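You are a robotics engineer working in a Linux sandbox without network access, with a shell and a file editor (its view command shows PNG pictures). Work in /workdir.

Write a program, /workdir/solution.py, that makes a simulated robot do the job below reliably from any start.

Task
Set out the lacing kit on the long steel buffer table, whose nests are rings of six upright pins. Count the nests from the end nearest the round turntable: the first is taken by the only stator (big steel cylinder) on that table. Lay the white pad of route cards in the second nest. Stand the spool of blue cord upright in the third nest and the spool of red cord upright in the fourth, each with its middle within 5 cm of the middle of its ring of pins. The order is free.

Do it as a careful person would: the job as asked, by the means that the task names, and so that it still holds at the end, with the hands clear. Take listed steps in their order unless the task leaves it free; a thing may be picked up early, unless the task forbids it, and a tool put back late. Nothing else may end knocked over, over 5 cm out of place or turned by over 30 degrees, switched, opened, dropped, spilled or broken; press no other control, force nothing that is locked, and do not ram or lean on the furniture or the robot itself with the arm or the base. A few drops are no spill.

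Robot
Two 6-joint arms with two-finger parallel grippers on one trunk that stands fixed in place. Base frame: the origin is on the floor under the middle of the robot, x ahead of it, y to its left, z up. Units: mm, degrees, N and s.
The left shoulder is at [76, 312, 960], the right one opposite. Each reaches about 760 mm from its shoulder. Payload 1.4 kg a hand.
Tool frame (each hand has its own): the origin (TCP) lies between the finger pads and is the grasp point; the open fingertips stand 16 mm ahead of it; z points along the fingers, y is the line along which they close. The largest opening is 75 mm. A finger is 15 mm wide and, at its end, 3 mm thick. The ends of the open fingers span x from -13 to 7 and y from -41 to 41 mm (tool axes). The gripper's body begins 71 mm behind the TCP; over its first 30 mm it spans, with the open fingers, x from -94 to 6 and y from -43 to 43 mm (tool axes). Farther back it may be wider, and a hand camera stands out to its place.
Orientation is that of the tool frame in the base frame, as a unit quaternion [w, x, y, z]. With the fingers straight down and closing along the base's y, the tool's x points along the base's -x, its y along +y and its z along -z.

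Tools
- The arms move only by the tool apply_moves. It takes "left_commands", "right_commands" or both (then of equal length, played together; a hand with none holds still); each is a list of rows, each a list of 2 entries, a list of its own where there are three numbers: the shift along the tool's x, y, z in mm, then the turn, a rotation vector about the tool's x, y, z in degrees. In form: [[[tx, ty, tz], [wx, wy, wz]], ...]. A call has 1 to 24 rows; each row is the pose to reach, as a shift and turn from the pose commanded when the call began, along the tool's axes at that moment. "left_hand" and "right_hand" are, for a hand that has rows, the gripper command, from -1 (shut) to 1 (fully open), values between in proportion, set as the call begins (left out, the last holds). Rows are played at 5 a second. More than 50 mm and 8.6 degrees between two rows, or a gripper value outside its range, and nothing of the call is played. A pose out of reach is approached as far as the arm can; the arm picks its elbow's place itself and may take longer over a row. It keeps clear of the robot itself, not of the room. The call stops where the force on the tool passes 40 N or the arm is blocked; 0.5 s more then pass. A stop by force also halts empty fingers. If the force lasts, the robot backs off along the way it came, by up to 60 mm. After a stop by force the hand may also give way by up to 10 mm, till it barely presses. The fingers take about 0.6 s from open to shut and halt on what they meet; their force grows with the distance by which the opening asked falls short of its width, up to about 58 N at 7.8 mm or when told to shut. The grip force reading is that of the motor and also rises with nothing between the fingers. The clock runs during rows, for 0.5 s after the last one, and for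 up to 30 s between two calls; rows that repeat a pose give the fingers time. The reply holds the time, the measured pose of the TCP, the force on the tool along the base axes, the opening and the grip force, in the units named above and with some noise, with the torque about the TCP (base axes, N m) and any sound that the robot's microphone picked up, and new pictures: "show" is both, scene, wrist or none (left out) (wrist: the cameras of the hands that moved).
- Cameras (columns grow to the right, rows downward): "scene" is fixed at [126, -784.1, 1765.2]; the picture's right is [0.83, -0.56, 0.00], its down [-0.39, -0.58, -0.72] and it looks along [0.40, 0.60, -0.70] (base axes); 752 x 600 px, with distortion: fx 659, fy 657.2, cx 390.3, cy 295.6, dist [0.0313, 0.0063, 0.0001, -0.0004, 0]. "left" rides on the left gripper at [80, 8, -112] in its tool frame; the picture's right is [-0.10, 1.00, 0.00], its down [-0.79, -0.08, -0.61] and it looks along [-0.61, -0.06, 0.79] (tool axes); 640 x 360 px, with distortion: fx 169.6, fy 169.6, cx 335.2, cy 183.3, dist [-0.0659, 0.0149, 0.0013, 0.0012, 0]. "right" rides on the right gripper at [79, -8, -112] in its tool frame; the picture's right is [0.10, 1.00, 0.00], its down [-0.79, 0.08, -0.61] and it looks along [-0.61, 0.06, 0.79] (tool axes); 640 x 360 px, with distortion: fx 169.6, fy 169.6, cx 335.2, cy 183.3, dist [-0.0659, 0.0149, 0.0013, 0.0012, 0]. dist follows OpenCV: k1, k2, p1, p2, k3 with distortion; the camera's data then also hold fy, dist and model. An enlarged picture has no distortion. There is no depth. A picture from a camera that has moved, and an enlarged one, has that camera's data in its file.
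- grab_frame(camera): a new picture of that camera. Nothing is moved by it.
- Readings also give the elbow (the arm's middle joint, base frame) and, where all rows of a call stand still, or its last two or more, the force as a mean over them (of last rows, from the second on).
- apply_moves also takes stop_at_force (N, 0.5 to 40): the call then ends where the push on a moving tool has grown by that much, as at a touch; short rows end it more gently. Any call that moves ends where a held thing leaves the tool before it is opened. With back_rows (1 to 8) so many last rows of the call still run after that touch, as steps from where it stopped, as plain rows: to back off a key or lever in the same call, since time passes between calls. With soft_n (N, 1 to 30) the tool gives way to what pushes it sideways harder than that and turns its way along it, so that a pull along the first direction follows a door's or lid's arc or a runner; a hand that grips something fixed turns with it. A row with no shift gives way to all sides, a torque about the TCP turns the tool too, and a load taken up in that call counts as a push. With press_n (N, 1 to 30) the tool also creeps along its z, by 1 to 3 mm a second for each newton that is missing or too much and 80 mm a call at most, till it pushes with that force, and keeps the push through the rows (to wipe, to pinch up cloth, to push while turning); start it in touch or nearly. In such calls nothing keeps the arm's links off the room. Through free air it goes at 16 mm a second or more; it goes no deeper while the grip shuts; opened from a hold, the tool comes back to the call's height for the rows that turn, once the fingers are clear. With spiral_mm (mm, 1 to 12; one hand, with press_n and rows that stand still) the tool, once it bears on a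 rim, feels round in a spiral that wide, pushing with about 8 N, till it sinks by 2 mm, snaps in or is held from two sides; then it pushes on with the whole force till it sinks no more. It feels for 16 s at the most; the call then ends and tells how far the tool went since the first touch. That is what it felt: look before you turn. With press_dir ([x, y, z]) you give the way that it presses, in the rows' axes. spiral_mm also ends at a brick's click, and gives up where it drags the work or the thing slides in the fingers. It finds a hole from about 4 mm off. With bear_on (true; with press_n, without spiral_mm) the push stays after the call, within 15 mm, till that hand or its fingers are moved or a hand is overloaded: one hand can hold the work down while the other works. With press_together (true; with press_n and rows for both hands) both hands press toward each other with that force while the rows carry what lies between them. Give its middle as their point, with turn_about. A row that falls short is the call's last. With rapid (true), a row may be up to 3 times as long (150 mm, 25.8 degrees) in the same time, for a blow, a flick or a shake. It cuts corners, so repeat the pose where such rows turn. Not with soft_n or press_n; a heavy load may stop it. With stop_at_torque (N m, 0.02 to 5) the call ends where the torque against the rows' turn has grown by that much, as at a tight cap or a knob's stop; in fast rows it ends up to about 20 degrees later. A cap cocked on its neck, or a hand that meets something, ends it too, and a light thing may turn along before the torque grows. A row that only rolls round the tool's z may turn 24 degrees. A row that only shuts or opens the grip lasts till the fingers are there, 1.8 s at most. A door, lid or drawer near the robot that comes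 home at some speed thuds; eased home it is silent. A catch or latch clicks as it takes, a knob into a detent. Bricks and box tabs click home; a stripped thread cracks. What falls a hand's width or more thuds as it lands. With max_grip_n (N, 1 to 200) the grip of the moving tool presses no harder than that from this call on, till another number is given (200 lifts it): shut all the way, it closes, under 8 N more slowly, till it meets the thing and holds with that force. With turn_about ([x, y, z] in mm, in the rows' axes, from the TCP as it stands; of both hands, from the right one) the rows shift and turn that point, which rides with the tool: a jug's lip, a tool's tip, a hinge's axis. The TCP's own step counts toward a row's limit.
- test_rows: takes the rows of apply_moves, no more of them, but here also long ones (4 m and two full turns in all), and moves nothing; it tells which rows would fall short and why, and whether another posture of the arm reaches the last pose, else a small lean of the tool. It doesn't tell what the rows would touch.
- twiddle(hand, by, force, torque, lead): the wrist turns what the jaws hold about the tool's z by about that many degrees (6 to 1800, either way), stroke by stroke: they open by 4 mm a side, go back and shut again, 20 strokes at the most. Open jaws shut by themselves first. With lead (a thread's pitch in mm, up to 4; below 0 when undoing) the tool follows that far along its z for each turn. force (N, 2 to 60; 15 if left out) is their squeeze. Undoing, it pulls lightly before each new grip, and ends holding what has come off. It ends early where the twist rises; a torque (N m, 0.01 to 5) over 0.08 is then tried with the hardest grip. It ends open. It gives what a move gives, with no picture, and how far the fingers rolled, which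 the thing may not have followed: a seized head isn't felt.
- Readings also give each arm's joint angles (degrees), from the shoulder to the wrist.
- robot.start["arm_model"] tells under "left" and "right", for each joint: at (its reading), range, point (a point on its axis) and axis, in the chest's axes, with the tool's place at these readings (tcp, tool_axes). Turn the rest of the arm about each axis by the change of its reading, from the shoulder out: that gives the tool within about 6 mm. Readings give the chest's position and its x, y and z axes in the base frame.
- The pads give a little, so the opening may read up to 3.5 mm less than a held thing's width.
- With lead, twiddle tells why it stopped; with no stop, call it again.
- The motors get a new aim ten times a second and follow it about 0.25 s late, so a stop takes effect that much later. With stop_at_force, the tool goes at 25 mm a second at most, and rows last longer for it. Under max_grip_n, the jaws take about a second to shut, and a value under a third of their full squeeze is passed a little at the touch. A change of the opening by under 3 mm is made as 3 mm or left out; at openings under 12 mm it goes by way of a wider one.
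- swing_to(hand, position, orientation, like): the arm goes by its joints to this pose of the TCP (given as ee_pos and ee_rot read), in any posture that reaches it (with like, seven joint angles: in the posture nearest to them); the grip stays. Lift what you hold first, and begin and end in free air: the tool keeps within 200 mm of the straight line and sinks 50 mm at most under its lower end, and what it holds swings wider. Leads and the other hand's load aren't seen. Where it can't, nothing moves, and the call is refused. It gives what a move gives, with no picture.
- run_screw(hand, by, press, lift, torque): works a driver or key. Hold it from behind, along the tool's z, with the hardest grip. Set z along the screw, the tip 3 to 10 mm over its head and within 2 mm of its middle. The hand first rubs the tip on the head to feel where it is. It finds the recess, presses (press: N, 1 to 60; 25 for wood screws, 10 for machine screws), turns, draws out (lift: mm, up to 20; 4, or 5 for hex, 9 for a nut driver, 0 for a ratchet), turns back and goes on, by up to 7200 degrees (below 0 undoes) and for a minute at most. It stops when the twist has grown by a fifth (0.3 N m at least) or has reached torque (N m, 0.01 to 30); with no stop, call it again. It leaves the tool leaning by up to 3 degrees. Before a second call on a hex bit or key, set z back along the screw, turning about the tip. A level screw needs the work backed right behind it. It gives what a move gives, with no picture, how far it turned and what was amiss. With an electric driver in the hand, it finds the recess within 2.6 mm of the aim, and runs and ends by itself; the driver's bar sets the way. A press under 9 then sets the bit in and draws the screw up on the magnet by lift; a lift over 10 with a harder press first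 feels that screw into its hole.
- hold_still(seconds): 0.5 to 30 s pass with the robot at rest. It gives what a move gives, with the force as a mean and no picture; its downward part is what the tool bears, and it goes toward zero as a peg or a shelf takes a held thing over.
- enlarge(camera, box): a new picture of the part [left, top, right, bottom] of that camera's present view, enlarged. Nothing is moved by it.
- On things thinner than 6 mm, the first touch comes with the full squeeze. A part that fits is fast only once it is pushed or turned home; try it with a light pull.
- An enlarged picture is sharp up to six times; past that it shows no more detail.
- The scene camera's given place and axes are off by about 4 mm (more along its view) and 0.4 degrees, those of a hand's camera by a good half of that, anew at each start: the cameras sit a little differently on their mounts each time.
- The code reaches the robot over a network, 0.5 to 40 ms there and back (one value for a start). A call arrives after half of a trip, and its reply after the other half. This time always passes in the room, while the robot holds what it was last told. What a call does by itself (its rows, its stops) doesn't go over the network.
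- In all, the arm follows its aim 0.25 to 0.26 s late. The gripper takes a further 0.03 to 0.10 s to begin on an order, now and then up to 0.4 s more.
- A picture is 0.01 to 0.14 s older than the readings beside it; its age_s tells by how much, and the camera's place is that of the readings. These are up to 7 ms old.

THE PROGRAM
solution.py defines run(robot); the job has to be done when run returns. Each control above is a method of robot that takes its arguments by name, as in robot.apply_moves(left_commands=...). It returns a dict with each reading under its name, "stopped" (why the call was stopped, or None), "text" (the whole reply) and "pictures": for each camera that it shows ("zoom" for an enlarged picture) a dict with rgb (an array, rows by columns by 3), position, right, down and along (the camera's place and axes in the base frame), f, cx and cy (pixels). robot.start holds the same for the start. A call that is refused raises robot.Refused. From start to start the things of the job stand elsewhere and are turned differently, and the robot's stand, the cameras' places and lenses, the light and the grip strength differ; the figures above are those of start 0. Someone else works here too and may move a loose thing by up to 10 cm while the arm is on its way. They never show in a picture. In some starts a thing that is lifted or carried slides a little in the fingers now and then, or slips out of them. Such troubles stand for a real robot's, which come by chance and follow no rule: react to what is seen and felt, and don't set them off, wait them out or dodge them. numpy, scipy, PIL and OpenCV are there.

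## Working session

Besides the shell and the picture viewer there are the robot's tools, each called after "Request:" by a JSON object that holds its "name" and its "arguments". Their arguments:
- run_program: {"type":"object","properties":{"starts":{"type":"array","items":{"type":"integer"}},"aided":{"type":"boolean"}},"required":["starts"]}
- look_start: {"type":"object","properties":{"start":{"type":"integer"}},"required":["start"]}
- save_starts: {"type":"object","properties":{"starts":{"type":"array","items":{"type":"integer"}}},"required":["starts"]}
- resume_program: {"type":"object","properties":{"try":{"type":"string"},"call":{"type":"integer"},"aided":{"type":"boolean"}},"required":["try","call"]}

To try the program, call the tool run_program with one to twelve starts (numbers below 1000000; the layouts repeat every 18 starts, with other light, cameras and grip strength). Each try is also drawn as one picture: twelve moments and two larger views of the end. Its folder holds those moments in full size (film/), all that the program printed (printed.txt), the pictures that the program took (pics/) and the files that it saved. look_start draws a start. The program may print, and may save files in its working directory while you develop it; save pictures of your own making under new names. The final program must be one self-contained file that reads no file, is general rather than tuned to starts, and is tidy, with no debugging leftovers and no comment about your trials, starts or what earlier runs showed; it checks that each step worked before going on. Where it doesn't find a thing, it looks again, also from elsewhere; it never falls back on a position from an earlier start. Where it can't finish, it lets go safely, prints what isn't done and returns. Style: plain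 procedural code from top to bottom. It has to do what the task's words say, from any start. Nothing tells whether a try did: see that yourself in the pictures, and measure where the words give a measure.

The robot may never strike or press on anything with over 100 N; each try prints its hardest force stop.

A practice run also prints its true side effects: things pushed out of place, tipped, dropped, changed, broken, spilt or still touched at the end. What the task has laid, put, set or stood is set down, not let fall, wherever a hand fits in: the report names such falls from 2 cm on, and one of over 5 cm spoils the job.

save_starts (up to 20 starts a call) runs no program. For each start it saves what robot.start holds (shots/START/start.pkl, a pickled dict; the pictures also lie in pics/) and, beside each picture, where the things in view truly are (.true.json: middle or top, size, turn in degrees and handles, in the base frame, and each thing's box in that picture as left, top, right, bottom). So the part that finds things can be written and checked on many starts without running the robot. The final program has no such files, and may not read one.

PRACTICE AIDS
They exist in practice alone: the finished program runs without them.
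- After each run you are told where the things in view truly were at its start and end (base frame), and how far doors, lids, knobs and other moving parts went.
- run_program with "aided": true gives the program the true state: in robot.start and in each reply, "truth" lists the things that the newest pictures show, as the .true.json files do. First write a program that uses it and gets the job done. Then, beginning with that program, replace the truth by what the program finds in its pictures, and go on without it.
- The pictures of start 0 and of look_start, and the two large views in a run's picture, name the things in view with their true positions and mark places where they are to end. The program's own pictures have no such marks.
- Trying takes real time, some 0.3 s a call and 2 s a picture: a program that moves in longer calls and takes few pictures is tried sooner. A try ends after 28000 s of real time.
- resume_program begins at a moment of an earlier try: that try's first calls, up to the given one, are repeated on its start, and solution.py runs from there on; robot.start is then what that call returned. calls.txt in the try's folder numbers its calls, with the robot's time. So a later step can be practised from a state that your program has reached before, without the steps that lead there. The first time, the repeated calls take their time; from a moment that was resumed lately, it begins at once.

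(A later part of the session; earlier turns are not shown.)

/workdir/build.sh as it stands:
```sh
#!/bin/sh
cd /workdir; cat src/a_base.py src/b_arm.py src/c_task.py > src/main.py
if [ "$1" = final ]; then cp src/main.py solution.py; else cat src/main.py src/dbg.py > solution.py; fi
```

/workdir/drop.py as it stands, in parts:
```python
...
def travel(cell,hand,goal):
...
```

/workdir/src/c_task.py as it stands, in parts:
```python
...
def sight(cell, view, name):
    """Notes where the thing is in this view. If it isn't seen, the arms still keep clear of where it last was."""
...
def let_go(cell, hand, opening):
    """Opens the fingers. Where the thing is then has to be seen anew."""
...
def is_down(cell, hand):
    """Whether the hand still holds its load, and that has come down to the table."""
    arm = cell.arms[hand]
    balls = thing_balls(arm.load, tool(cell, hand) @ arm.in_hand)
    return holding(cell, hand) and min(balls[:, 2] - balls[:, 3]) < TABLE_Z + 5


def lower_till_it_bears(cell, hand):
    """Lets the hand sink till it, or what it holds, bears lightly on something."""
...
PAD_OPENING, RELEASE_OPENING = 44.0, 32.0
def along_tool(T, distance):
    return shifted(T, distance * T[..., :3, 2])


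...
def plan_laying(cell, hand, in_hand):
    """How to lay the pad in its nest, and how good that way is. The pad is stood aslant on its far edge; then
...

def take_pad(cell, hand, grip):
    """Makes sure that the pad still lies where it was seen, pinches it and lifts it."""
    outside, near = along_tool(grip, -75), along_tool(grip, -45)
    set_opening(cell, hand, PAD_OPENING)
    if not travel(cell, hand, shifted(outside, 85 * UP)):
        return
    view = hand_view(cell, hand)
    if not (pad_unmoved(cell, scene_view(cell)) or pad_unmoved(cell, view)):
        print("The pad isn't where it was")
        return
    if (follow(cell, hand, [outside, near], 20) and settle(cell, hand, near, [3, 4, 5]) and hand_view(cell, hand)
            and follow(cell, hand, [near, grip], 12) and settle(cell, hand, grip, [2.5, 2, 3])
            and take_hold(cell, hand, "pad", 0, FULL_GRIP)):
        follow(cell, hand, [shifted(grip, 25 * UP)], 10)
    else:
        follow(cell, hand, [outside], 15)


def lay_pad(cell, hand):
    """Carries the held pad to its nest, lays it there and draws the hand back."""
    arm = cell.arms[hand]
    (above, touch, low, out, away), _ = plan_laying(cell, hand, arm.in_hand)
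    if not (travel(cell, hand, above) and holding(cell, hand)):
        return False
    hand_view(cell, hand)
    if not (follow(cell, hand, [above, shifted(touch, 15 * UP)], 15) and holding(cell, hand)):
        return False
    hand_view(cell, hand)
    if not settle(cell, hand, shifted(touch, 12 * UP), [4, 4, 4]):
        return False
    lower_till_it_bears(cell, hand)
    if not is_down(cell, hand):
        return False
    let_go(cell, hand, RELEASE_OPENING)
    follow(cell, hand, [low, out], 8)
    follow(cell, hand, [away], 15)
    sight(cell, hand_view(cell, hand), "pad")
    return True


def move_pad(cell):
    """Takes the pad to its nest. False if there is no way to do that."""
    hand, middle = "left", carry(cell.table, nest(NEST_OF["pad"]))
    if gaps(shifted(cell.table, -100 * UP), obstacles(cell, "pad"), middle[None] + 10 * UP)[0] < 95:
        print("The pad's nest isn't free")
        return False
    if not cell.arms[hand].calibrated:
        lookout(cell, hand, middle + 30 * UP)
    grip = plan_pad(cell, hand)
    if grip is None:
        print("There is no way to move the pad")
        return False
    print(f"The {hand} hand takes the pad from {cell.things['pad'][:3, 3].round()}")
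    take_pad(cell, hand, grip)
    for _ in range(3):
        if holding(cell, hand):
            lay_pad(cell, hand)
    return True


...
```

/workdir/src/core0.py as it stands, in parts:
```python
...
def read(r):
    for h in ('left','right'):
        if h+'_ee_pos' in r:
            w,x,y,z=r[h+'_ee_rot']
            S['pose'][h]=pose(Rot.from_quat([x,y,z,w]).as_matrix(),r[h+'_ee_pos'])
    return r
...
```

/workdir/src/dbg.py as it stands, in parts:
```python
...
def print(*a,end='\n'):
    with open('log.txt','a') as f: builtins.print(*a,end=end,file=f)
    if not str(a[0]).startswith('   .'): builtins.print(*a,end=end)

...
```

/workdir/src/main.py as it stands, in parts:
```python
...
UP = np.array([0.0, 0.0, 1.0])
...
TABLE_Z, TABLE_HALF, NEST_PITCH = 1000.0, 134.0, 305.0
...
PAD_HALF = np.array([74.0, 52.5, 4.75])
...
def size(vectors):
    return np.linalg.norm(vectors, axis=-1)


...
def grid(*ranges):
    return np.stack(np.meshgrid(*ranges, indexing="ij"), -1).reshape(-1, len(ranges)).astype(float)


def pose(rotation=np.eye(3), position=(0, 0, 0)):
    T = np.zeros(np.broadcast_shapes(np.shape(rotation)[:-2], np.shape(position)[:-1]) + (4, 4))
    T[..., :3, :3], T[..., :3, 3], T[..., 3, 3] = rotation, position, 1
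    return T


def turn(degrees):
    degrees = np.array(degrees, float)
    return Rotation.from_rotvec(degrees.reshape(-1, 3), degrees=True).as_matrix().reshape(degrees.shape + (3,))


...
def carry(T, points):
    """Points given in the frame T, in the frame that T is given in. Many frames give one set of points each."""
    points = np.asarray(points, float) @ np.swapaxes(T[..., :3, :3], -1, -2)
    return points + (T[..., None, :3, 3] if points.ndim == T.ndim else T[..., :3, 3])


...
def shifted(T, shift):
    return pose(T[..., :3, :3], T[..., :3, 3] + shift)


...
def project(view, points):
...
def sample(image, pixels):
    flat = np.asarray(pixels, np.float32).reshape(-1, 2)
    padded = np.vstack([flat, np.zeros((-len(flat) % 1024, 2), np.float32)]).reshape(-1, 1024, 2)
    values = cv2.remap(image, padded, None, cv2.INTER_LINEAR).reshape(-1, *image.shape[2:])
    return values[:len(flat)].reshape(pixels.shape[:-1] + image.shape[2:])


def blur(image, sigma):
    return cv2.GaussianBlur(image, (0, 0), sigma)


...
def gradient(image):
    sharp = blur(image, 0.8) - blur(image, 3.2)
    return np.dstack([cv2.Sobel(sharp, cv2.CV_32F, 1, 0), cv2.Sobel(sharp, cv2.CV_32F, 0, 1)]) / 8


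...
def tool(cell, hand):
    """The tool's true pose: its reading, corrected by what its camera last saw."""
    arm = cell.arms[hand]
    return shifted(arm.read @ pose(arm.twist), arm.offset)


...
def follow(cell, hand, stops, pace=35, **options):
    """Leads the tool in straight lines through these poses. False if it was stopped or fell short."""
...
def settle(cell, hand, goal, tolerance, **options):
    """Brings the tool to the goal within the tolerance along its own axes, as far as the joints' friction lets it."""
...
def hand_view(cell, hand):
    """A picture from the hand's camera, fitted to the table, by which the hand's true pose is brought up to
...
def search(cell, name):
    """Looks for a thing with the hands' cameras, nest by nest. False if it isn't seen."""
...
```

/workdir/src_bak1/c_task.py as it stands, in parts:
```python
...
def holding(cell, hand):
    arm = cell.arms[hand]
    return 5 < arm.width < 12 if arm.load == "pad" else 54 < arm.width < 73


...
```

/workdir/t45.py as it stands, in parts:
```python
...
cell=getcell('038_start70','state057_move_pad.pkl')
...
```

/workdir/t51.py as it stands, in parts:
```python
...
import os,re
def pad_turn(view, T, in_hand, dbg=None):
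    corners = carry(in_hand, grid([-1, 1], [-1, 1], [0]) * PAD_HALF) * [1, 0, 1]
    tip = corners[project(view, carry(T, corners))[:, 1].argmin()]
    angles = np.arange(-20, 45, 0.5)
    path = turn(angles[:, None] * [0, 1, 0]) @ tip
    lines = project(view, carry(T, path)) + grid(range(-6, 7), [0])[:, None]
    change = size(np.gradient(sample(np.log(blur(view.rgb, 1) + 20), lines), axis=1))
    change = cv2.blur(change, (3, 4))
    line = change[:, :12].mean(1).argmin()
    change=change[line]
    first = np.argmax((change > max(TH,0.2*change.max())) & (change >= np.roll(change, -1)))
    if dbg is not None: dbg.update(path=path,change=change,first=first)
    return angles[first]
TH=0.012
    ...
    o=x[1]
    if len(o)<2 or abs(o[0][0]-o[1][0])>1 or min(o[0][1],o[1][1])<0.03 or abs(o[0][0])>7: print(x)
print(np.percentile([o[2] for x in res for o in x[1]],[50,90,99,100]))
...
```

```bash
cd /workdir; python - <<'EOF'
s=open('t51.py').read()
a=s.index('def pad_turn');b=s.index('ims=[]')
s=s[:a]+'''def pad_turn(view, T, in_hand, dbg=None):
    corners = carry(in_hand, grid([-1, 1], [-1, 1], [0]) * PAD_HALF) * [1, 0, 1]
    tip = corners[project(view, carry(T, corners))[:, 1].argmin()]
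    angles = np.arange(-20, 45, 0.5)
    path = turn(angles[:, None] * [0, 1, 0]) @ tip
    lines = project(view, carry(T, path)) + grid(np.linspace(-W, W, 7), [0])[:, None]
    change = size(np.gradient(blur(sample(np.log(view.rgb + 20), lines), SG), axis=1)) if B==0 else size(np.gradient(cv2.GaussianBlur(sample(np.log(blur(view.rgb,0.6) + 20), lines), (0,1), SG), axis=1))
    ends = (change > np.maximum(TH,REL*change.max(1,keepdims=True))) & (change >= np.roll(change, -1,1))
    first=int(np.median(ends.argmax(1)))
    if dbg is not None: dbg.update(path=path,change=change[3],first=first)
    return angles[first]
TH,REL,W,SG,B=map(float,sys.argv[1:])
'''+s[b:]
s=s.replace("or min(o[0][1],o[1][1])<0.03 ","").replace("o[1][0])>1","o[1][0])>2").replace("print(x)","print(x[0],[y[0] for y in o],end='; ')")
open('t51.py','w').write(s)
EOF
export OMP_NUM_THREADS=1; for a in "0.012 0.15 2 1.5 1" "0.012 0.2 2.5 2 1" "0.01 0.15 2 2 1" "0.015 0.2 1.5 1.5 1"; do echo "== $a"; python t51.py $a; done
```

```text
== 0.012 0.15 2 1.5 1
024_start23 [14.0, 14.0]; 024_start26 [2.5, 6.0]; 024_start29 [-17.0, -16.5]; 025_start36 [-14.5, -2.0]; 025_start40 [-8.5, -8.5]; 025_start48 [-13.0, -3.5]; 025_start52 [1.0, -2.5]; 026_start52 [0.5, -8.5]; 027_start11 [9.5, 9.5]; 027_start38 [-13.0, 0.5]; 027_start53 [-0.5, -10.0]; 028_start10 [-13.0, -4.0]; 028_start5 [34.0, 6.5]; 031_start62 [8.5, 8.5]; 038_start68 [-14.5, 3.0]; 038_start71 [0.0, -4.5]; 038_start77 [-14.5, 3.0]; 042_start70 [0.0, -17.5]; 043_start1 [-17.0, 25.0]; [0. 0. 0. 0.]
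== 0.012 0.2 2.5 2 1
024_start23 [14.0, 14.0]; 024_start26 [2.5, 6.0]; 024_start29 [-18.0, -12.5]; 025_start36 [-11.5, -2.0]; 025_start40 [-8.5, -8.5]; 025_start48 [-8.0, -3.5]; 027_start11 [9.5, 9.5]; 028_start10 [15.0, 4.0]; 028_start5 [34.0, 6.5]; 031_start62 [8.5, 8.5]; 038_start68 [-14.0, 3.0]; 043_start1 [-15.5, 25.0]; [0.  0.  0.  0.1]
== 0.01 0.15 2 2 1
024_start23 [14.0, 14.0]; 024_start26 [2.5, 6.0]; 024_start29 [-17.0, -17.5]; 025_start36 [-14.5, -2.0]; 025_start40 [-8.0, -8.5]; 025_start48 [-13.0, -13.5]; 027_start11 [9.5, 9.5]; 027_start38 [-13.0, 0.5]; 027_start50 [-2.0, -11.0]; 027_start53 [-0.5, -10.0]; 028_start10 [-13.0, -3.5]; 028_start5 [34.0, 6.5]; 031_start62 [8.5, 8.5]; 038_start68 [-14.5, 3.0]; 038_start71 [0.0, -4.5]; 038_start77 [-14.5, 3.0]; 043_start1 [-17.0, 25.0]; [0. 0. 0. 0.]
== 0.015 0.2 1.5 1.5 1
024_start23 [14.0, 14.0]; 024_start26 [2.5, 6.0]; 024_start29 [-17.5, -7.0]; 025_start40 [-8.0, -8.5]; 025_start48 [-8.5, -3.0]; 027_start11 [9.5, 9.5]; 028_start10 [14.5, 4.0]; 028_start5 [34.5, 6.5]; 031_start62 [8.5, 8.5]; 042_start70 [0.0, -18.5]; 043_start1 [-17.0, 25.0]; [0.  0.  0.  0.1]
```

```bash
cd /workdir; for r in 024_start23 027_start11 031_start62 025_start45 041_start5 041_start8 028_start5 043_start1 043_start0 031_start54 031_start56 038_start66 038_start69 038_start72 038_start74 043_start3 043_start7; do echo -n "$r: "; grep -A4 "take_hold True w [0-9]\." runs/$r/log.txt | grep -v "lay_pad\|take_hold" | head -3 | cut -c5-110 | tr -s ' ' | tr '\n' '|'; echo; done; ls shots/0; cat shots/0/pics/*scene*.true.json | head -60
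```

```text
024_start23:  plan_route ends -4 34 least 3| view017 . hand_view left True tool [ 483.4 93.6 1153.1] off [-0.1 9. 5.7] tw [ 2.2 0.5 -1. ] w 8.| view018 . hand_view left True tool [ 481.6 93.3 1097.6] off [-0.5 8.3 4.9] tw [ 2.1 0.4 -0.9] w 8.|
027_start11:  follow left True go [-0.6 0.2 25.1 0.3 -0.1 -0.2] miss [ 1.6 0.6 -9.1 -0.2 1.3 -0.3] slack 27| plan_route ends -3 17 least 4| follow left True go [ -19.3 -202.4 -70.1 30.3 53.5 -52.9] miss [-0.7 1.1 5.2 -0.1 -0.6 -0. ] slac|
031_start62:  follow left True go [ 0.8 1.1 26.4 -0. -0.6 0.1] miss [ 1.3 -0.5 -6.1 0.1 1.2 -0.1] slack 29| plan_route ends -2 37 least 4| follow left True go [ -27. -192.8 -79.5 23.9 45.3 -52.3] miss [-2. 0.6 2.9 0.6 -0.1 0.1] slac|
025_start45:  plan_route ends -1 22 least 4| view018 . hand_view left True tool [ 424. 94.2 1162.8] off [-5.3 -1.2 -0.8] tw [-0.2 -1.9 1.8] w 8.| view019 . hand_view left True tool [ 428.3 92.1 1093.6] off [-4.9 -1.1 -1.8] tw [-0.2 -1.9 1.9] w 8.|
041_start5:  follow left True go [ 1.1 -1.1 26.3 0. -0.3 -0.2] miss [ 2.3 -1.3 -8.4 0.1 1.3 -0.1] slack 28| plan_route ends -1 37 least 5| follow left True go [ -35.7 -187.2 -80.7 31.6 47.2 -60.7] miss [-1.5 0.2 0.2 0.3 -0.1 0.2] slac|
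041_start8:  follow left True go [-1. 0.2 25.5 0.1 -0.2 -0.1] miss [ 0.6 -0. -7.9 0.3 1.3 0.1] slack 29| plan_route ends -5 37 least 1| follow left True go [ -22.2 -193.2 -79.1 23.6 44.3 -52.7] miss [-0.8 3.3 1.2 0.5 0.1 0.5] slac|
028_start5:  follow left True go [-0.3 0.7 25.3 0.2 -0.2 0.3] miss [ 0.5 -0.6 -9.6 0.5 1.6 -0. ] slack 28| plan_route ends -6 37 least 2| follow left True go [ -34.3 -175.6 -82.7 25. 38.9 -62.6] miss [-0.9 0.5 1. 0.1 0.2 -0.2] slac|
043_start1:  follow left True go [ 0.5 0.4 25.6 0.3 -0.2 0. ] miss [ 1.3 -0.7 -8.5 0. 1.5 -0. ] slack 24| plan_route ends -5 37 least 3| follow left True go [ -33.2 -187.7 -82.3 31.8 46.4 -61.5] miss [-0.1 -1. 2.5 0.2 -0.5 0.3] slac|
043_start0:  follow left True go [ 0.7 0.4 24.5 -0.1 -0.2 -0.1] miss [ 2.4 -0.2 -9.5 0.1 1.5 0.1] slack 25| plan_route ends -5 28 least 3| follow left True go [ -22.2 -197.3 -73.2 26.3 48. -52.6] miss [-1.1 -0.1 3.7 0.3 -0.5 0. ] slac|
031_start54:  follow left True go [-0.8 -0.5 24.3 0.4 -0.2 -0. ] miss [ 0.7 -0.1 -6.9 -0.1 1. -0.1] slack 25| plan_route ends -2 21 least 5| follow left True go [ -18.7 -195.1 -72. 32.2 52.1 -57.5] miss [-0.9 0.8 2.7 -0.2 -0.1 -0. ] slac|
031_start56:  follow left True go [ 0.1 -0.5 24.3 0.5 0.2 0. ] miss [ 1.8 -1.2 -9.3 -0.1 1.1 -0.2] slack 29| plan_route ends -0 37 least 5| follow left True go [ -23.7 -187.4 -74.3 29. 47.9 -57.6] miss [-1.7 0.5 2.5 0.4 -0.1 0.2] slac|
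038_start66:  follow left True go [ 0.7 1.2 26.3 0. -0.2 -0.2] miss [-0.1 -0.6 -9.8 0.1 1.5 0.2] slack 30| plan_route ends -4 24 least 3| follow left True go [ -20.7 -193.9 -73.6 26.5 49. -52.4] miss [-2.4 -0.9 4. 0.6 -0.4 -0.5] slac|
038_start69:  follow left True go [ 0.2 0.9 25.3 0.2 -0.4 0.3] miss [ 0.9 -0. -7.8 0.1 1.3 -0.4] slack 29| plan_route ends -2 34 least 4| follow left True go [ -21. -194.9 -74.5 28.6 48.4 -53.7] miss [-2.1 1. 4.7 0.1 -0.3 0.2] slac|
038_start72:  follow left True go [ 1.7 0.1 24.4 0. -0. -0.1] miss [ 1.6 -1.2 -7.9 0.1 1. -0.1] slack 25| plan_route ends 0 37 least 6| follow left True go [ -37. -185.7 -80. 32.2 47.7 -61.6] miss [-1.2 2.3 7.3 -0.1 -0.8 -0.1] slac|
038_start74:  follow left True go [ 0.7 0.5 23.1 0.4 0.4 0.2] miss [ 1.1 -0.9 -7.6 -0. 1.1 -0.3] slack 28| plan_route ends -2 37 least 4| follow left True go [ -23.8 -187.7 -75.4 28.9 47.6 -58.1] miss [-0.4 3.5 2.5 0.3 0.2 0.5] slac|
043_start3:  follow left True go [ 0.9 0.2 24.2 0.2 0.1 0. ] miss [ 1. -0.2 -7.7 -0.1 1.1 -0.1] slack 24| plan_route ends -1 21 least 4| follow left True go [ -22.9 -198.6 -74.1 26. 48.9 -52.3] miss [-0.8 1.9 5.2 0.1 -0.1 0.2] slac|
043_start7:  follow left True go [-1.2 0.3 26.1 0.2 -0.1 -0. ] miss [ 0.7 -0.2 -8.4 0. 1.3 0.1] slack 30| plan_route ends -4 27 least 3| follow left True go [ -23. -195.7 -76.4 26.6 49. -52.9] miss [-2.1 1.2 3.8 0.2 -0.4 -0. ] slac|
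cell.pkl
pics
start.pkl
{"time_s": 0.0, "things": [{"name": "lacing cord spool", "centre": [545.0, -128.0, 1039.0], "size": [70.0, 70.0, 78.0], "yaw": -82.0, "tilt": 0, "foot_top_z": [1000.0, 1078.0], "box": [364, 246, 408, 310]}, {"name": "buffer table fourth nest", "top": [532.0, -500.0, 1000.0], "size": [224.0, 224.0], "yaw": 90.0}, {"name": "lacing cord spool", "centre": [626.0, 90.0, 1039.0], "size": [70.0, 70.0, 78.0], "yaw": 172.0, "tilt": 0, "foot_top_z": [1000.0, 1078.0], "box": [338, 168, 377, 223]}, {"name": "buffer table third nest", "top": [532.0, -195.0, 1000.0], "size": [224.0, 224.0], "yaw": 90.0}, {"name": "pad of route cards", "centre": [530.0, 350.0, 1210.0], "size": [148.0, 105.0, 9.0], "yaw": 90.0, "tilt": 0, "foot_top_z": [1205.0, 1215.0], "box": [195, 44, 281, 94]}, {"name": "buffer table second nest", "top": [532.0, 110.0, 1000.0], "size": [224.0, 224.0], "yaw": 90.0}, {"name": "stator", "centre": [532.0, 415.0, 1152.0], "size": [215.0, 216.0, 304.0], "yaw": 78.0, "tilt": 0, "foot_top_z": [1000.0, 1304.0], "box": [154, 5, 291, 177]}]}
```

```bash
cd /workdir; cp -r src src_bak6; python - <<'EOF'
s=open('src/c_task.py').read()
old=s[s.index('def lay_pad(cell, hand):'):s.index('def move_pad(cell):')]
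new='''def allow_for_turn(cell, hand):
    """The pad has touched down early, so its weight has turned it between the fingers. Works out how far."""
    arm, T = cell.arms[hand], tool(cell, hand)
    turned = pose(turn(grid([0], range(-50, 51), [0]))) @ arm.in_hand
    sunk = turned[(T @ turned)[:, 2, 3] <= (T @ turned)[50, 2, 3]]
    corners = carry(T @ sunk, grid([-1, 1], [-1, 1], [-1, 1])[None] * PAD_HALF)
    arm.in_hand = sunk[np.abs(corners[..., 2].min(1) - TABLE_Z).argmin()]


def lay_pad(cell, hand):
    """Carries the held pad to its nest, lays it there and draws the hand back."""
    (above, touch, low, out, away), _ = plan_laying(cell, hand, cell.arms[hand].in_hand)
    near = shifted(touch, 45 * UP)
    if not travel(cell, hand, above):
        return
    hand_view(cell, hand)
    if not (follow(cell, hand, [near], 15) and settle(cell, hand, near, 4)):
        return
    lower_till_it_bears(cell, hand)
    hand_view(cell, hand)
    if is_down(cell, hand):
        let_go(cell, hand, RELEASE_OPENING)
        follow(cell, hand, [low, out], 8)
        follow(cell, hand, [away], 15)
        sight(cell, hand_view(cell, hand), "pad")
    elif holding(cell, hand):
        print("The pad has turned between the fingers")
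        allow_for_turn(cell, hand)
        follow(cell, hand, [near], 15)


'''
s=s.replace(old,new)
s=s.replace('''    outside, near = along_tool(grip, -75), along_tool(grip, -45)
''','''    outside, near, over = along_tool(grip, -75), along_tool(grip, -45), shifted(grip, 25 * UP)
''')
s=s.replace('''        follow(cell, hand, [shifted(grip, 25 * UP)], 10)
    else:''','''        follow(cell, hand, [over], 10)
        settle(cell, hand, over, 5)
    else:''')
s=s.replace('''    take_pad(cell, hand, grip)
    for _ in range(3):''','''    take_pad(cell, hand, grip)
    for _ in range(4):''')
open('src/c_task.py','w').write(s)
EOF
cat mkres.py; cat d6.py; cat drop.py; cat build.sh; sed -n 145,152p runs/043_start1/calls.txt | cut -c1-200
```

```text
import sys,base64,glob
f=glob.glob(f'runs/{sys.argv[1]}/state{int(sys.argv[2]):03d}_*.pkl')[0];print(f)
s=open('src/main.py').read()+open('src/dbg.py').read()+f'''
import base64
def run(robot):
    d,args=pickle.loads(base64.b64decode({base64.b64encode(open(f,'rb').read())!r}))
    cell=SimpleNamespace(**d);cell.robot=_R(robot);_CALLS[0]={int(sys.argv[2])}
    dev(cell,*args)
'''+open(sys.argv[3]).read()
open('solution.py','w').write(s)
def dev(cell,*args):
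    cell.dropped={args[0]}
    set_out(cell)
    print({n:in_place(cell,n) for n in NEST_OF})

_travel=travel;_DROPS=[]
def travel(cell,hand,goal):
    arm=cell.arms[hand]
    if arm.load in ('red','blue') and arm.load not in _DROPS:
        _DROPS.append(arm.load)
        rng=np.random.default_rng(int(abs(cell.table[0,3]*1000))%10000+len(_DROPS)+SEED)
        T=tool(cell,hand);share=rng.uniform(0,1);mid=moved(T,difference(T,goal)*share)
        a=rng.uniform(0,360);mid=moved(mid,np.r_[0,0,10,TILT*turn(a*UP)[:,0]])
        if room_for(cell,hand)(mid)>5: _travel(cell,hand,mid)
        set_opening(cell,hand,75);cell.robot.hold_still(seconds=0.5);set_opening(cell,hand,62,20)
        print(f'   . DROPPED {arm.load} at {tool(cell,hand)[:3,3]} w {arm.width}')
        return False
    return _travel(cell,hand,goal)
#!/bin/sh
cd /workdir; cat src/a_base.py src/b_arm.py src/c_task.py > src/main.py
if [ "$1" = final ]; then cp src/main.py solution.py; else cat src/main.py src/dbg.py > solution.py; fi
145 275.8 s apply_moves
146 276.5 s apply_moves
147 278.5 s apply_moves
148 279.9 s apply_moves
149 281.1 s apply_moves
150 287.8 s apply_moves
151 289.1 s apply_moves
152 289.9 s apply_moves
```

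```bash
cd /workdir; cat runs/043_start8/printed.txt; grep -v "follow\|plan_route\|hand_view" runs/043_start8/log.txt | cut -c1-190 | sed -n 8,140p
```

```text
The right hand takes the red spool from [ 462. -219.] to [ 535. -500.]
The red spool isn't where it was
The right hand takes the red spool from [ 536. -258.] to [ 535. -500.]
The red spool has slipped out of the right hand
The right hand takes the red spool from [ 622. -330.] to [ 535. -500.]
The left hand takes the blue spool from [566.  93.] to [516.  89.]
The left arm stopped: stopped in row 9 (left hand): the held thing left the tool; the commanded pose is now the measured one
The blue spool has slipped out of the left hand
The left hand drags the fallen blue spool by [-20.   0.]
The left arm stopped: it fell short
The left hand drags the fallen blue spool by [-20. -40.]
The left hand shut to 61.1 mm and doesn't hold the blue spool
The left hand drags the fallen blue spool by [-20. -20.]
The blue spool has slipped out of the left hand
The left hand takes the blue spool from [514.  98.] to [ 519. -178.]
The left arm stopped: it fell short
The left arm stopped: stopped in row 12 (left hand): the held thing left the tool; the commanded pose is now the measured one
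The blue spool has slipped out of the left hand
The left hand takes the blue spool from [542. 204.] to [516.  89.]
The right hand takes the blue spool from [525.  85.] to [ 536. -195.]
The right arm stopped: stopped in row 8 (right hand): the held thing left the tool; the commanded pose is now the measured one
The blue spool has slipped out of the right hand
The right hand takes the blue spool from [502. 127.] to [ 536. -195.]
The right arm stopped: stopped in row 8 (right hand): the held thing left the tool; the commanded pose is now the measured one
The blue spool has slipped out of the right hand
The left hand takes the blue spool from [539. 163.] to [516.  89.]
The left arm stopped: stopped in row 6 (left hand): the held thing left the tool; the commanded pose is now the measured one
The blue spool has slipped out of the left hand
The left hand takes the blue spool from [592.  88.] to [516.  89.]
The left arm stopped: stopped in row 20 (left hand): the held thing left the tool; the commanded pose is now the measured one
The blue spool has slipped out of the left hand
The left hand drags the fallen blue spool by [-100.   80.]
The left hand drags the fallen blue spool by [-20.   0.]
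The left hand drags the fallen blue spool by [  0. -20.]
The left hand drags the fallen blue spool by [ 0. 20.]
The pad's nest isn't free
The pad's nest isn't free
The pad's nest isn't free
The red spool is in nest 4
Not done: the blue spool hasn't been set down in nest 3
Not done: the pad hasn't been set down in nest 2
The right hand takes the red spool from [ 462. -219.] to [ 535. -500.]
   . find red [ 460.3 -220.1  999.6] tilt 0 yaw 0 rel [-75.4 -25.4  -0.4]
   . find red [ 536.1 -258.   999.7] tilt 0 yaw 0 rel [  0.5 -63.2  -0.3]
The red spool isn't where it was
   . plan_spool right merit 22.1 take p 48 seat [-10. -12.] toolpitch 48 az 41 -> [ 535.1 -499.8] p 48 seat [-17. -12.] toolpitch 48 az -23
The right hand takes the red spool from [ 536. -258.] to [ 535. -500.]
   . find red [ 536.3 -258.2  998.9] tilt 0 yaw 0 rel [  0.7 -63.4  -1.1]
   . find red [ 537.  -257.9  999. ] tilt 0 yaw 0 rel [  1.4 -63.   -1. ]
   . find red [ 536.8 -257.8  998.7] tilt 0 yaw 0 rel [  1.3 -63.   -1.3]
   . take_hold True w 67.9 f 19.9 at [ 538.6 -257.9 1060.4] inhand [41.8  0.3 46.1]
   . stand_spool at call 24
   . DROPPED red at [ 539.6 -358.4 1145.3] w 63.7
The red spool has slipped out of the right hand
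   . find red [ 622.  -329.9 1000. ] tilt 0 yaw -0 rel [  86.5 -134.9   -0. ]
   . find blue [566.4  91.4 999.7] tilt 0 yaw 0 rel [ 30.1 -18.7  -0.3]
   . find pad [ 533.6  350.1 1209.5] tilt 0 yaw 90 rel [ -3.1 -65.  209.5]
   . move_spool at call 31
   . plan_spool right merit 12.4 take p 28 seat [-7. -4.] toolpitch 28 az -39 -> [ 535.1 -499.8] p 28 seat [-17. -12.] toolpitch 28 az -23
The right hand takes the red spool from [ 622. -330.] to [ 535. -500.]
   . find red [ 622.  -329.5  998.9] tilt 0 yaw -0 rel [  86.5 -134.5   -1.1]
   . find red [ 623.  -330.2  998.2] tilt 0 yaw 0 rel [  87.5 -135.2   -1.8]
   . find red [ 623.1 -330.2  998.3] tilt 0 yaw 0 rel [  87.7 -135.2   -1.7]
   . take_hold True w 68.4 f 20.3 at [ 624.3 -330.2 1065.2] inhand [57.5  0.1 31.6]
   . stand_spool at call 48
   . check_spool True flange [-7.9  3.  -5.4] [ 540.4 -492.3 1079.6] tilt 4 yaw 18
   . check_spool True flange [-7.9  2.9 -5.7] [ 535.9 -497.4 1022.3] tilt 1 yaw 13
   . lower_till_it_bears at [ 541.4 -506.1 1064.5] low -6.4 w 68.4
   . find red [ 541.1 -502.8  998. ] tilt 0 yaw -0 rel [ 6. -3. -2.]
   . find red [ 540.3 -502.7  999.8] tilt 0 yaw 0 rel [ 5.1 -2.8 -0.2]
   . find blue [566.5  91.6 999.6] tilt 0 yaw 0 rel [ 30.3 -18.5  -0.4]
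   . find pad [ 533.5  350.  1209.6] tilt 0 yaw 90 rel [ -3.2 -65.2 209.6]
   . move_spool at call 61
   . plan_spool left merit 15.4 take p 36 seat [-17. -12.] toolpitch 36 az -28 -> [516.2  89.1] p 36 seat [-17. -12.] toolpitch 36 az -31
   . find blue [565.9  93.1 999.7] tilt 0 yaw 0 rel [ 29.7 -17.   -0.3]
   . plan_spool left merit 15.4 take p 36 seat [-17. -12.] toolpitch 36 az -28 -> [516.2  89.1] p 36 seat [-17. -12.] toolpitch 36 az -31
The left hand takes the blue spool from [566.  93.] to [516.  89.]
   . find blue [567.6  92.6 998.5] tilt 0 yaw 0 rel [ 31.3 -17.5  -1.5]
   . find blue [568.2  91.1 997.5] tilt 0 yaw -0 rel [ 32.  -19.   -2.5]
   . find blue [567.3  92.3 998.4] tilt 0 yaw -0 rel [ 31.1 -17.7  -1.6]
   . take_hold True w 68.1 f 19.2 at [ 566.5   93.9 1054.5] inhand [43.2 -1.4 34.5]
The left arm stopped: stopped in row 9 (left hand): the held thing left the tool; the commanded pose is now the measured one
   . text time_s: 140.8 | left_ee_pos: [570.8, 95.9, 1125.9] | left_ee_rot: [0.481, 0.223, 0.838, -0.126] | left_contact_force: [1.0, -0.9, 0.9] | left_wrist_torque: [0.04, 0.03, 0.02] | lef
The blue spool has slipped out of the left hand
   . find red [ 540.2 -502.7 1000. ] tilt 0 yaw 0 rel [ 5.  -2.9 -0. ]
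   . find blue [ 525.7  119.2 1034.6] tilt 90 yaw 70 rel [-10.6   9.   34.6]
   . find pad [ 533.5  349.9 1209.8] tilt 0 yaw 90 rel [ -3.2 -65.3 209.8]
   . move_spool at call 77
   . plan_spool left merit -15.1 take p -15 seat [-3.  7.] toolpitch 68 az 23 -> [516.2  89.1] p 36 seat [-17. -12.] toolpitch 36 az -31
   . plan_drag left merit -2.5 take p -0 seat [-4.  2.] toolpitch 72 az -21 drag [-20.   0.   0.   0.   0. -20.]
   . plan_drag right merit -14.9 take p 55 seat [-3.  7.] toolpitch 32 az 54 drag [-20. -40.   0.   0.   0. -20.]
The left hand drags the fallen blue spool by [-20.   0.]
   . find blue [ 526.3  121.3 1033.7] tilt 90 yaw 69 rel [-10.   11.1  33.7]
   . find blue [ 525.6  121.1 1033.5] tilt 90 yaw 69 rel [-10.6  11.   33.5]
   . find blue [ 526.2  120.8 1034. ] tilt 90 yaw 69 rel [-10.1  10.7  34. ]
   . take_hold True w 68.9 f 20.4 at [ 525.6  127.8 1035.1] inhand [-6.8  2.7  1.7]
The left arm stopped: it fell short
   . text time_s: 180.9 | left_ee_pos: [526.3, 134.7, 1029.6] | left_ee_rot: [0.113, 0.822, 0.553, 0.073] | left_contact_force: [-2.0, -0.3, 0.0] | left_wrist_torque: [-0.02, -0.03, 0.02] | 
   . lower_till_it_bears at [ 524.7  128.1 1034.1] low -3.5 w 68.9
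   . find blue [ 520.8  123.9 1033. ] tilt 90 yaw 67 rel [-15.5  13.7  33. ]
   . plan_spool left merit -10.5 take p -17 seat [-3.  7.] toolpitch 68 az 30 -> [ 518.8 -177.8] p 24 seat [-17. -12.] toolpitch 24 az -40
   . plan_drag left merit -1.7 take p 2 seat [-4.  2.] toolpitch 76 az -15 drag [-20. -40.   0.   0.   0.  20.]
   . plan_drag right merit -5.7 take p 56 seat [-4.  2.] toolpitch 32 az 55 drag [-40. -60.   0.   0.   0.   0.]
The left hand drags the fallen blue spool by [-20. -40.]
   . find blue [ 521.7  123.6 1031.7] tilt 90 yaw 67 rel [-14.6  13.4  31.7]
   . find blue [ 521.4  124.  1031. ] tilt 90 yaw 67 rel [-14.9  13.8  31. ]
   . find blue [ 521.7  123.  1031.6] tilt 90 yaw 67 rel [-14.6  12.8  31.6]
The left hand shut to 61.1 mm and doesn't hold the blue spool
   . take_hold False w 74.9 f 0.0 at [ 515.6  121.1 1062.2] inhand [-1.8 -1.8 24.4]
   . find red [ 540.4 -502.7  999.6] tilt 0 yaw 0 rel [ 5.3 -2.8 -0.4]
   . find blue [ 525.4  121.6 1031.7] tilt 90 yaw 67 rel [-10.8  11.4  31.7]
   . find pad [ 533.6  349.9 1209.7] tilt 0 yaw 90 rel [ -3.1 -65.3 209.7]
   . move_spool at call 122
   . plan_spool None
   . plan_drag left merit -2.7 take p 0 seat [-4.  2.] toolpitch 76 az -21 drag [-20. -20.   0.   0.   0.   0.]
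   . plan_drag right merit -10.9 take p 56 seat [-3.  7.] toolpitch 32 az 54 drag [-20. -20.   0.   0.   0.   0.]
The left hand drags the fallen blue spool by [-20. -20.]
   . find blue [ 526.   121.2 1032.3] tilt 90 yaw 67 rel [-10.3  11.   32.3]
   . find blue [ 524.9  120.5 1033.3] tilt 90 yaw 67 rel [-11.3  10.4  33.3]
   . find blue [ 524.9  120.5 1032.7] tilt 90 yaw 67 rel [-11.4  10.4  32.7]
   . take_hold True w 65.8 f 18.9 at [ 518.7  129.9 1055.7] inhand [-6.6  0.5 24.5]
   . text time_s: 273.4 | left_ee_pos: [495.2, 119.7, 1060.1] | left_ee_rot: [0.132, 0.83, 0.533, 0.095] | left_contact_force: [5.7, -3.0, 3.2] | left_wrist_torque: [0.02, 0.08, -0.04] | lef
The blue spool has slipped out of the left hand
   . find red [ 540.2 -502.8 1000. ] tilt 0 yaw 0 rel [ 5.  -2.9 -0. ]
   . find blue [ 513.6   97.9 1034.9] tilt 90 yaw 65 rel [-22.6 -12.3  34.9]
   . find pad [ 533.3  349.6 1210. ] tilt 0 yaw 90 rel [ -3.4 -65.6 210. ]
   . move_spool at call 151
   . plan_spool left merit 0.9 take p -25 seat [-4.  2.] toolpitch 60 az 33 -> [ 518.8 -177.8] p 24 seat [-17. -12.] toolpitch 24 az -40
   . plan_drag left merit -0.9 take p 0 seat [-7. -4.] toolpitch 76 az -24 drag [-40.   0.   0.   0.   0. -20.]
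   . plan_drag right merit -1.7 take p 53 seat [-7. -4.] toolpitch 36 az 53 drag [-20.   0.   0.   0.   0.  20.]
The left hand takes the blue spool from [514.  98.] to [ 519. -178.]
   . find blue [ 515.4   99.8 1031.3] tilt 90 yaw 65 rel [-20.9 -10.4  31.3]
   . find blue [ 514.7   99.3 1032.3] tilt 90 yaw 65 rel [-21.6 -10.9  32.3]
   . find blue [ 514.5   99.4 1032.5] tilt 90 yaw 65 rel [-21.7 -10.8  32.5]
   . take_hold True w 68.9 f 7.4 at [ 544.2  163.9 1032.3] inhand [ 63.8  -1.7 -31.5]
The left arm stopped: it fell short
   . text time_s: 320.6 | left_ee_pos: [540.3, 169.8, 1080.2] | left_ee_rot: [0.373, -0.396, 0.835, 0.087] | left_contact_force: [4.0, -1.4, 0.1] | left_wrist_torque: [-0.01, 0.04, -0.01] | 
   . stand_spool at call 167
   . DROPPED blue at [ 540.7  164.8 1080.8] w 67.9
   . stand_spool at call 170
The left arm stopped: stopped in row 12 (left hand): the held thing left the tool; the commanded pose is now the measured one
   . text time_s: 329.5 | left_ee_pos: [532.4, 150.3, 1161.8] | left_ee_rot: [0.557, -0.014, 0.83, 0.007] | left_contact_force: [-0.8, -0.4, -2.8] | left_wrist_torque: [0.01, 0.03, 0.08] | l
The blue spool has slipped out of the left hand
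   . find red [ 540.4 -502.7  999.5] tilt 0 yaw -0 rel [ 5.3 -2.8 -0.5]
   . find blue [ 541.6  204.1 1000. ] tilt 0 yaw -0 rel [ 5.2 93.9 -0. ]
   . find pad [ 533.5  349.8 1209.8] tilt 0 yaw 90 rel [ -3.2 -65.4 209.8]
   . move_spool at call 174
   . plan_spool left merit 6.7 take p 32 seat [-17. -12.] toolpitch 32 az 25 -> [516.2  89.1] p 32 seat [-17. -12.] toolpitch 32 az -31
The left hand takes the blue spool from [542. 204.] to [516.  89.]
   . find blue [542.9 204.7 998.5] tilt 0 yaw -0 rel [ 6.4 94.6 -1.5]
   . find blue [543.4 205.3 998.1] tilt 0 yaw 0 rel [ 7.  95.1 -1.9]
   . find blue [543.2 205.1 998.3] tilt 0 yaw -0 rel [ 6.8 95.  -1.7]
   . take_hold True w 68.1 f 18.4 at [ 544.6  206.  1053. ] inhand [46.9 -0.5 27.8]
   . stand_spool at call 190
   . check_spool True flange [-17.2   0.3 -10.9] [ 518.9   89.2 1086.8] tilt 8 yaw -56
   . check_spool True flange [-17.2   0.  -13.4] [ 518.7   87.9 1024.2] tilt 3 yaw -56
   . lower_till_it_bears at [ 527.3   83.9 1052.3] low -6.8 w 68.1
   . find blue [524.7  85.5 998.7] tilt 0 yaw 0 rel [-11.5 -24.7  -1.3]
   . plan_spool right merit 21.1 take p 32 seat [-17. -12.] toolpitch 32 az 40 -> [ 535.7 -194.8] p 32 seat [-17. -12.] toolpitch 32 az -30
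The right hand takes the blue spool from [525.  85.] to [ 536. -195.]
   . find blue [525.1  86.  998.4] tilt 0 yaw -0 rel [-11.1 -24.2  -1.6]
   . find blue [526.1  85.7 998.3] tilt 0 yaw 0 rel [-10.1 -24.5  -1.7]
   . find blue [525.7  85.9 998.9] tilt 0 yaw -0 rel [-10.5 -24.3  -1.1]
   . take_hold True w 67.9 f 19.4 at [ 527.6   88.1 1057.2] inhand [50.2 -0.7 28.7]
The right arm stopped: stopped in row 8 (right hand): the held thing left the tool; the commanded pose is now the measured one
   . text time_s: 408.4 | left_ee_pos: [233.5, 510.4, 1120.0] | left_ee_rot: [0.425, -0.366, 0.805, 0.193] | left_contact_force: [0.5, -0.2, 0.0] | left_wrist_torque: [-0.01, 0.01, 0.0] | le
The blue spool has slipped out of the right hand
   . find red [ 540.2 -502.7 1000. ] tilt 0 yaw 0 rel [ 5.1 -2.9 -0. ]
   . find blue [ 502.5  127.  1000. ] tilt 0 yaw -0 rel [-33.8  16.8  -0. ]
   . find pad [ 533.7  350.2 1209.4] tilt 0 yaw 90 rel [ -3.  -64.9 209.4]
   . move_spool at call 219
   . plan_spool right merit 18.9 take p 28 seat [-17. -12.] toolpitch 28 az 26 -> [ 535.7 -194.8] p 32 seat [-17. -12.] toolpitch 32 az -30
The right hand takes the blue spool from [502. 127.] to [ 536. -195.]
   . find blue [503.5 127.9 998.6] tilt 0 yaw -0 rel [-32.8  17.7  -1.4]
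```

```bash
cd /workdir; cat > t52.py <<'EOF'
import glob,re,numpy as np
rows=[]
for f in sorted(glob.glob('runs/0[2-4]*/log.txt')):
    r=f.split('/')[1]
    if int(r[:3])<24: continue
    L=open(f).read().split('\n');seq=''
    plan=None
    for i,l in enumerate(L):
        m=re.match(r'The (\w+) hand (takes|drags) the (?:fallen )?(red|blue)',l)
        if m: plan=m.groups()
        m=re.search(r'take_hold True w (6[\d.]+) f ([\d.]+) at \[(.*?)\] inhand \[(.*?)\]',l)
        if not m: continue
        at=np.array(m.group(3).split(),float);ih=np.array(m.group(4).split(),float)
        fl=[x for x in L[:i] if 'find '+plan[2] in x][-1]
        tilt=int(re.search(r'tilt (\d+)',fl).group(1)) if 'tilt' in fl else -1
        out='?';row=''
        for x in L[i+1:]:
            if 'DROPPED' in x: out='d';break
            if 'left the tool' in x: row=re.search(r'row (\d+)',x).group(1)
            if 'slipped out' in x: out='S';break
            if 'lower_till' in x or x.startswith('The right hand') or x.startswith('The left hand'): out='.';break
        seq+=(plan[2][0] if tilt<10 else plan[2][0].upper())+out+row+' '
        if tilt<10: rows.append((r,plan[0],plan[2],float(m.group(1)),float(m.group(2)),at[2],*ih,out))
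    if 'S' in seq: print(r,seq)
import pickle;pickle.dump(rows,open('rows.pkl','wb'))
ok=[x for x in rows if x[-1] in '.S'];print(len(ok),sum(x[-1]=='S' for x in ok))
for x in ok:
    if x[-1]=='S': print(x[0],x[1],x[2],np.round(np.array(x[3:9],float),1))
a=np.array([x[3:9] for x in ok if x[-1]=='.'],float);print(np.percentile(a,[5,25,50,75,95],0).round(1))
EOF
python t52.py
```

```text
024_start20 r. bS8 b. b. 
028_start1 rd r. bd BS4 b. 
028_start10 rd bd B. BS16 
028_start9 rd r. bS8 bd 
031_start61 rS16 b. 
031_start63 rS7 r. bS18 B. Traceback (most recent call last):
  File "/workdir/t52.py", line 14, in <module>
    fl=[x for x in L[:i] if 'find '+plan[2] in x][-1]
                                    ~~~~^^^
TypeError: 'NoneType' object is not subscriptable
```

```bash
cd /workdir; sed -i 's/        if not m: continue/        if not m or not plan: continue/' t52.py; python t52.py
```

```text
024_start20 r. bS8 b. b. 
028_start1 rd r. bd BS4 b. 
028_start10 rd bd B. BS16 
028_start9 rd r. bS8 bd 
031_start61 rS16 b. 
031_start63 rS7 r. bS18 B. 
034_start57 RS rS rS rS rS rS rS 
034_start64 RS rS rS rS rS rS 
035_start61 r. bS3 b. 
038_start66 rS8 r. b. b. 
038_start69 r. bS8 B. b. 
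038_start70 r. bS8 
041_start0 rd r. bd B. bS8 B. b. 
041_start2 rd r. bd b. bS1 
041_start9 rd R. bd bS7 b. 
043_start11 rd RS5 r. bd 
043_start8 rd r. bS9 B. BS Bd b. bS8 bS8 bS6 BS20 B. B. B. B. 
209 27
024_start20 left blue [6.7000e+01 1.8400e+01 1.0616e+03 5.2400e+01 1.0000e-01 3.2100e+01]
028_start9 right blue [  67.    16.1 1061.7   57.4   -1.8   28.3]
031_start61 right red [6.7300e+01 1.6400e+01 1.0592e+03 4.6800e+01 2.0000e-01 4.0500e+01]
031_start63 right red [6.8400e+01 1.6200e+01 1.0609e+03 4.0600e+01 1.0000e-01 4.6100e+01]
031_start63 right blue [  68.    15.6 1062.3   54.    -1.3   30.1]
034_start57 right red [  68.    16.7 1063.4   45.4    1.1   41.4]
034_start57 right red [ 6.7800e+01  1.6800e+01  1.0627e+03  5.0100e+01 -8.0000e-01  3.8700e+01]
034_start57 right red [  67.6   16.9 1058.8   46.2   -2.2   40.5]
034_start57 right red [  67.2   17.1 1064.5   54.8   -1.4   33.2]
034_start57 right red [6.7000e+01 1.7300e+01 1.0548e+03 4.7700e+01 3.0000e-01 3.4600e+01]
034_start57 right red [6.8000e+01 1.6800e+01 1.0612e+03 4.3200e+01 7.0000e-01 3.9200e+01]
034_start64 right red [6.7800e+01 1.6900e+01 1.0608e+03 4.0400e+01 7.0000e-01 4.5800e+01]
034_start64 right red [  67.5   18.4 1061.2   50.4    0.    33.4]
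034_start64 right red [6.7200e+01 1.7200e+01 1.0587e+03 5.1700e+01 2.0000e-01 3.2400e+01]
034_start64 right red [6.7200e+01 1.7100e+01 1.0612e+03 5.1000e+01 2.0000e-01 3.6900e+01]
034_start64 right red [ 6.750e+01  1.720e+01  1.061e+03  4.710e+01 -6.000e-01  3.770e+01]
035_start61 right blue [  67.9   16.4 1064.3   58.9    0.    29.9]
038_start66 right red [ 6.8200e+01  2.0000e+01  1.0553e+03  4.1300e+01 -2.0000e-01  3.7300e+01]
038_start69 right blue [  67.2   16.8 1055.5   39.7    1.1   37.3]
038_start70 left blue [6.8300e+01 1.7300e+01 1.0627e+03 5.6000e+01 1.0000e-01 2.6700e+01]
041_start0 right blue [6.7800e+01 1.6200e+01 1.0558e+03 4.9100e+01 2.0000e-01 2.5100e+01]
041_start2 right blue [ 6.6600e+01  1.6700e+01  1.0551e+03  4.8900e+01 -8.0000e-01  2.7900e+01]
041_start9 right blue [  68.2   16.  1055.8   43.4    0.    38.6]
043_start8 left blue [  68.1   19.2 1054.5   43.2   -1.4   34.5]
043_start8 right blue [ 6.7900e+01  1.9400e+01  1.0572e+03  5.0200e+01 -7.0000e-01  2.8700e+01]
043_start8 right blue [  67.9   19.1 1055.7   51.3   -1.5   23.4]
043_start8 left blue [  68.1   18.9 1056.    43.8   -1.4   37.9]
[[ 6.6900e+01  1.6000e+01  1.0541e+03  3.3300e+01 -1.6000e+00  2.2800e+01]
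 [ 6.7300e+01  1.6500e+01  1.0568e+03  4.3400e+01 -7.0000e-01  2.8300e+01]
 [ 6.7700e+01  1.7500e+01  1.0599e+03  4.9200e+01  0.0000e+00  3.2200e+01]
 [ 6.8000e+01  1.8900e+01  1.0620e+03  5.5200e+01  6.0000e-01  4.1900e+01]
 [ 6.8500e+01  2.0000e+01  1.0692e+03  6.3700e+01  1.7000e+00  4.7200e+01]]
```

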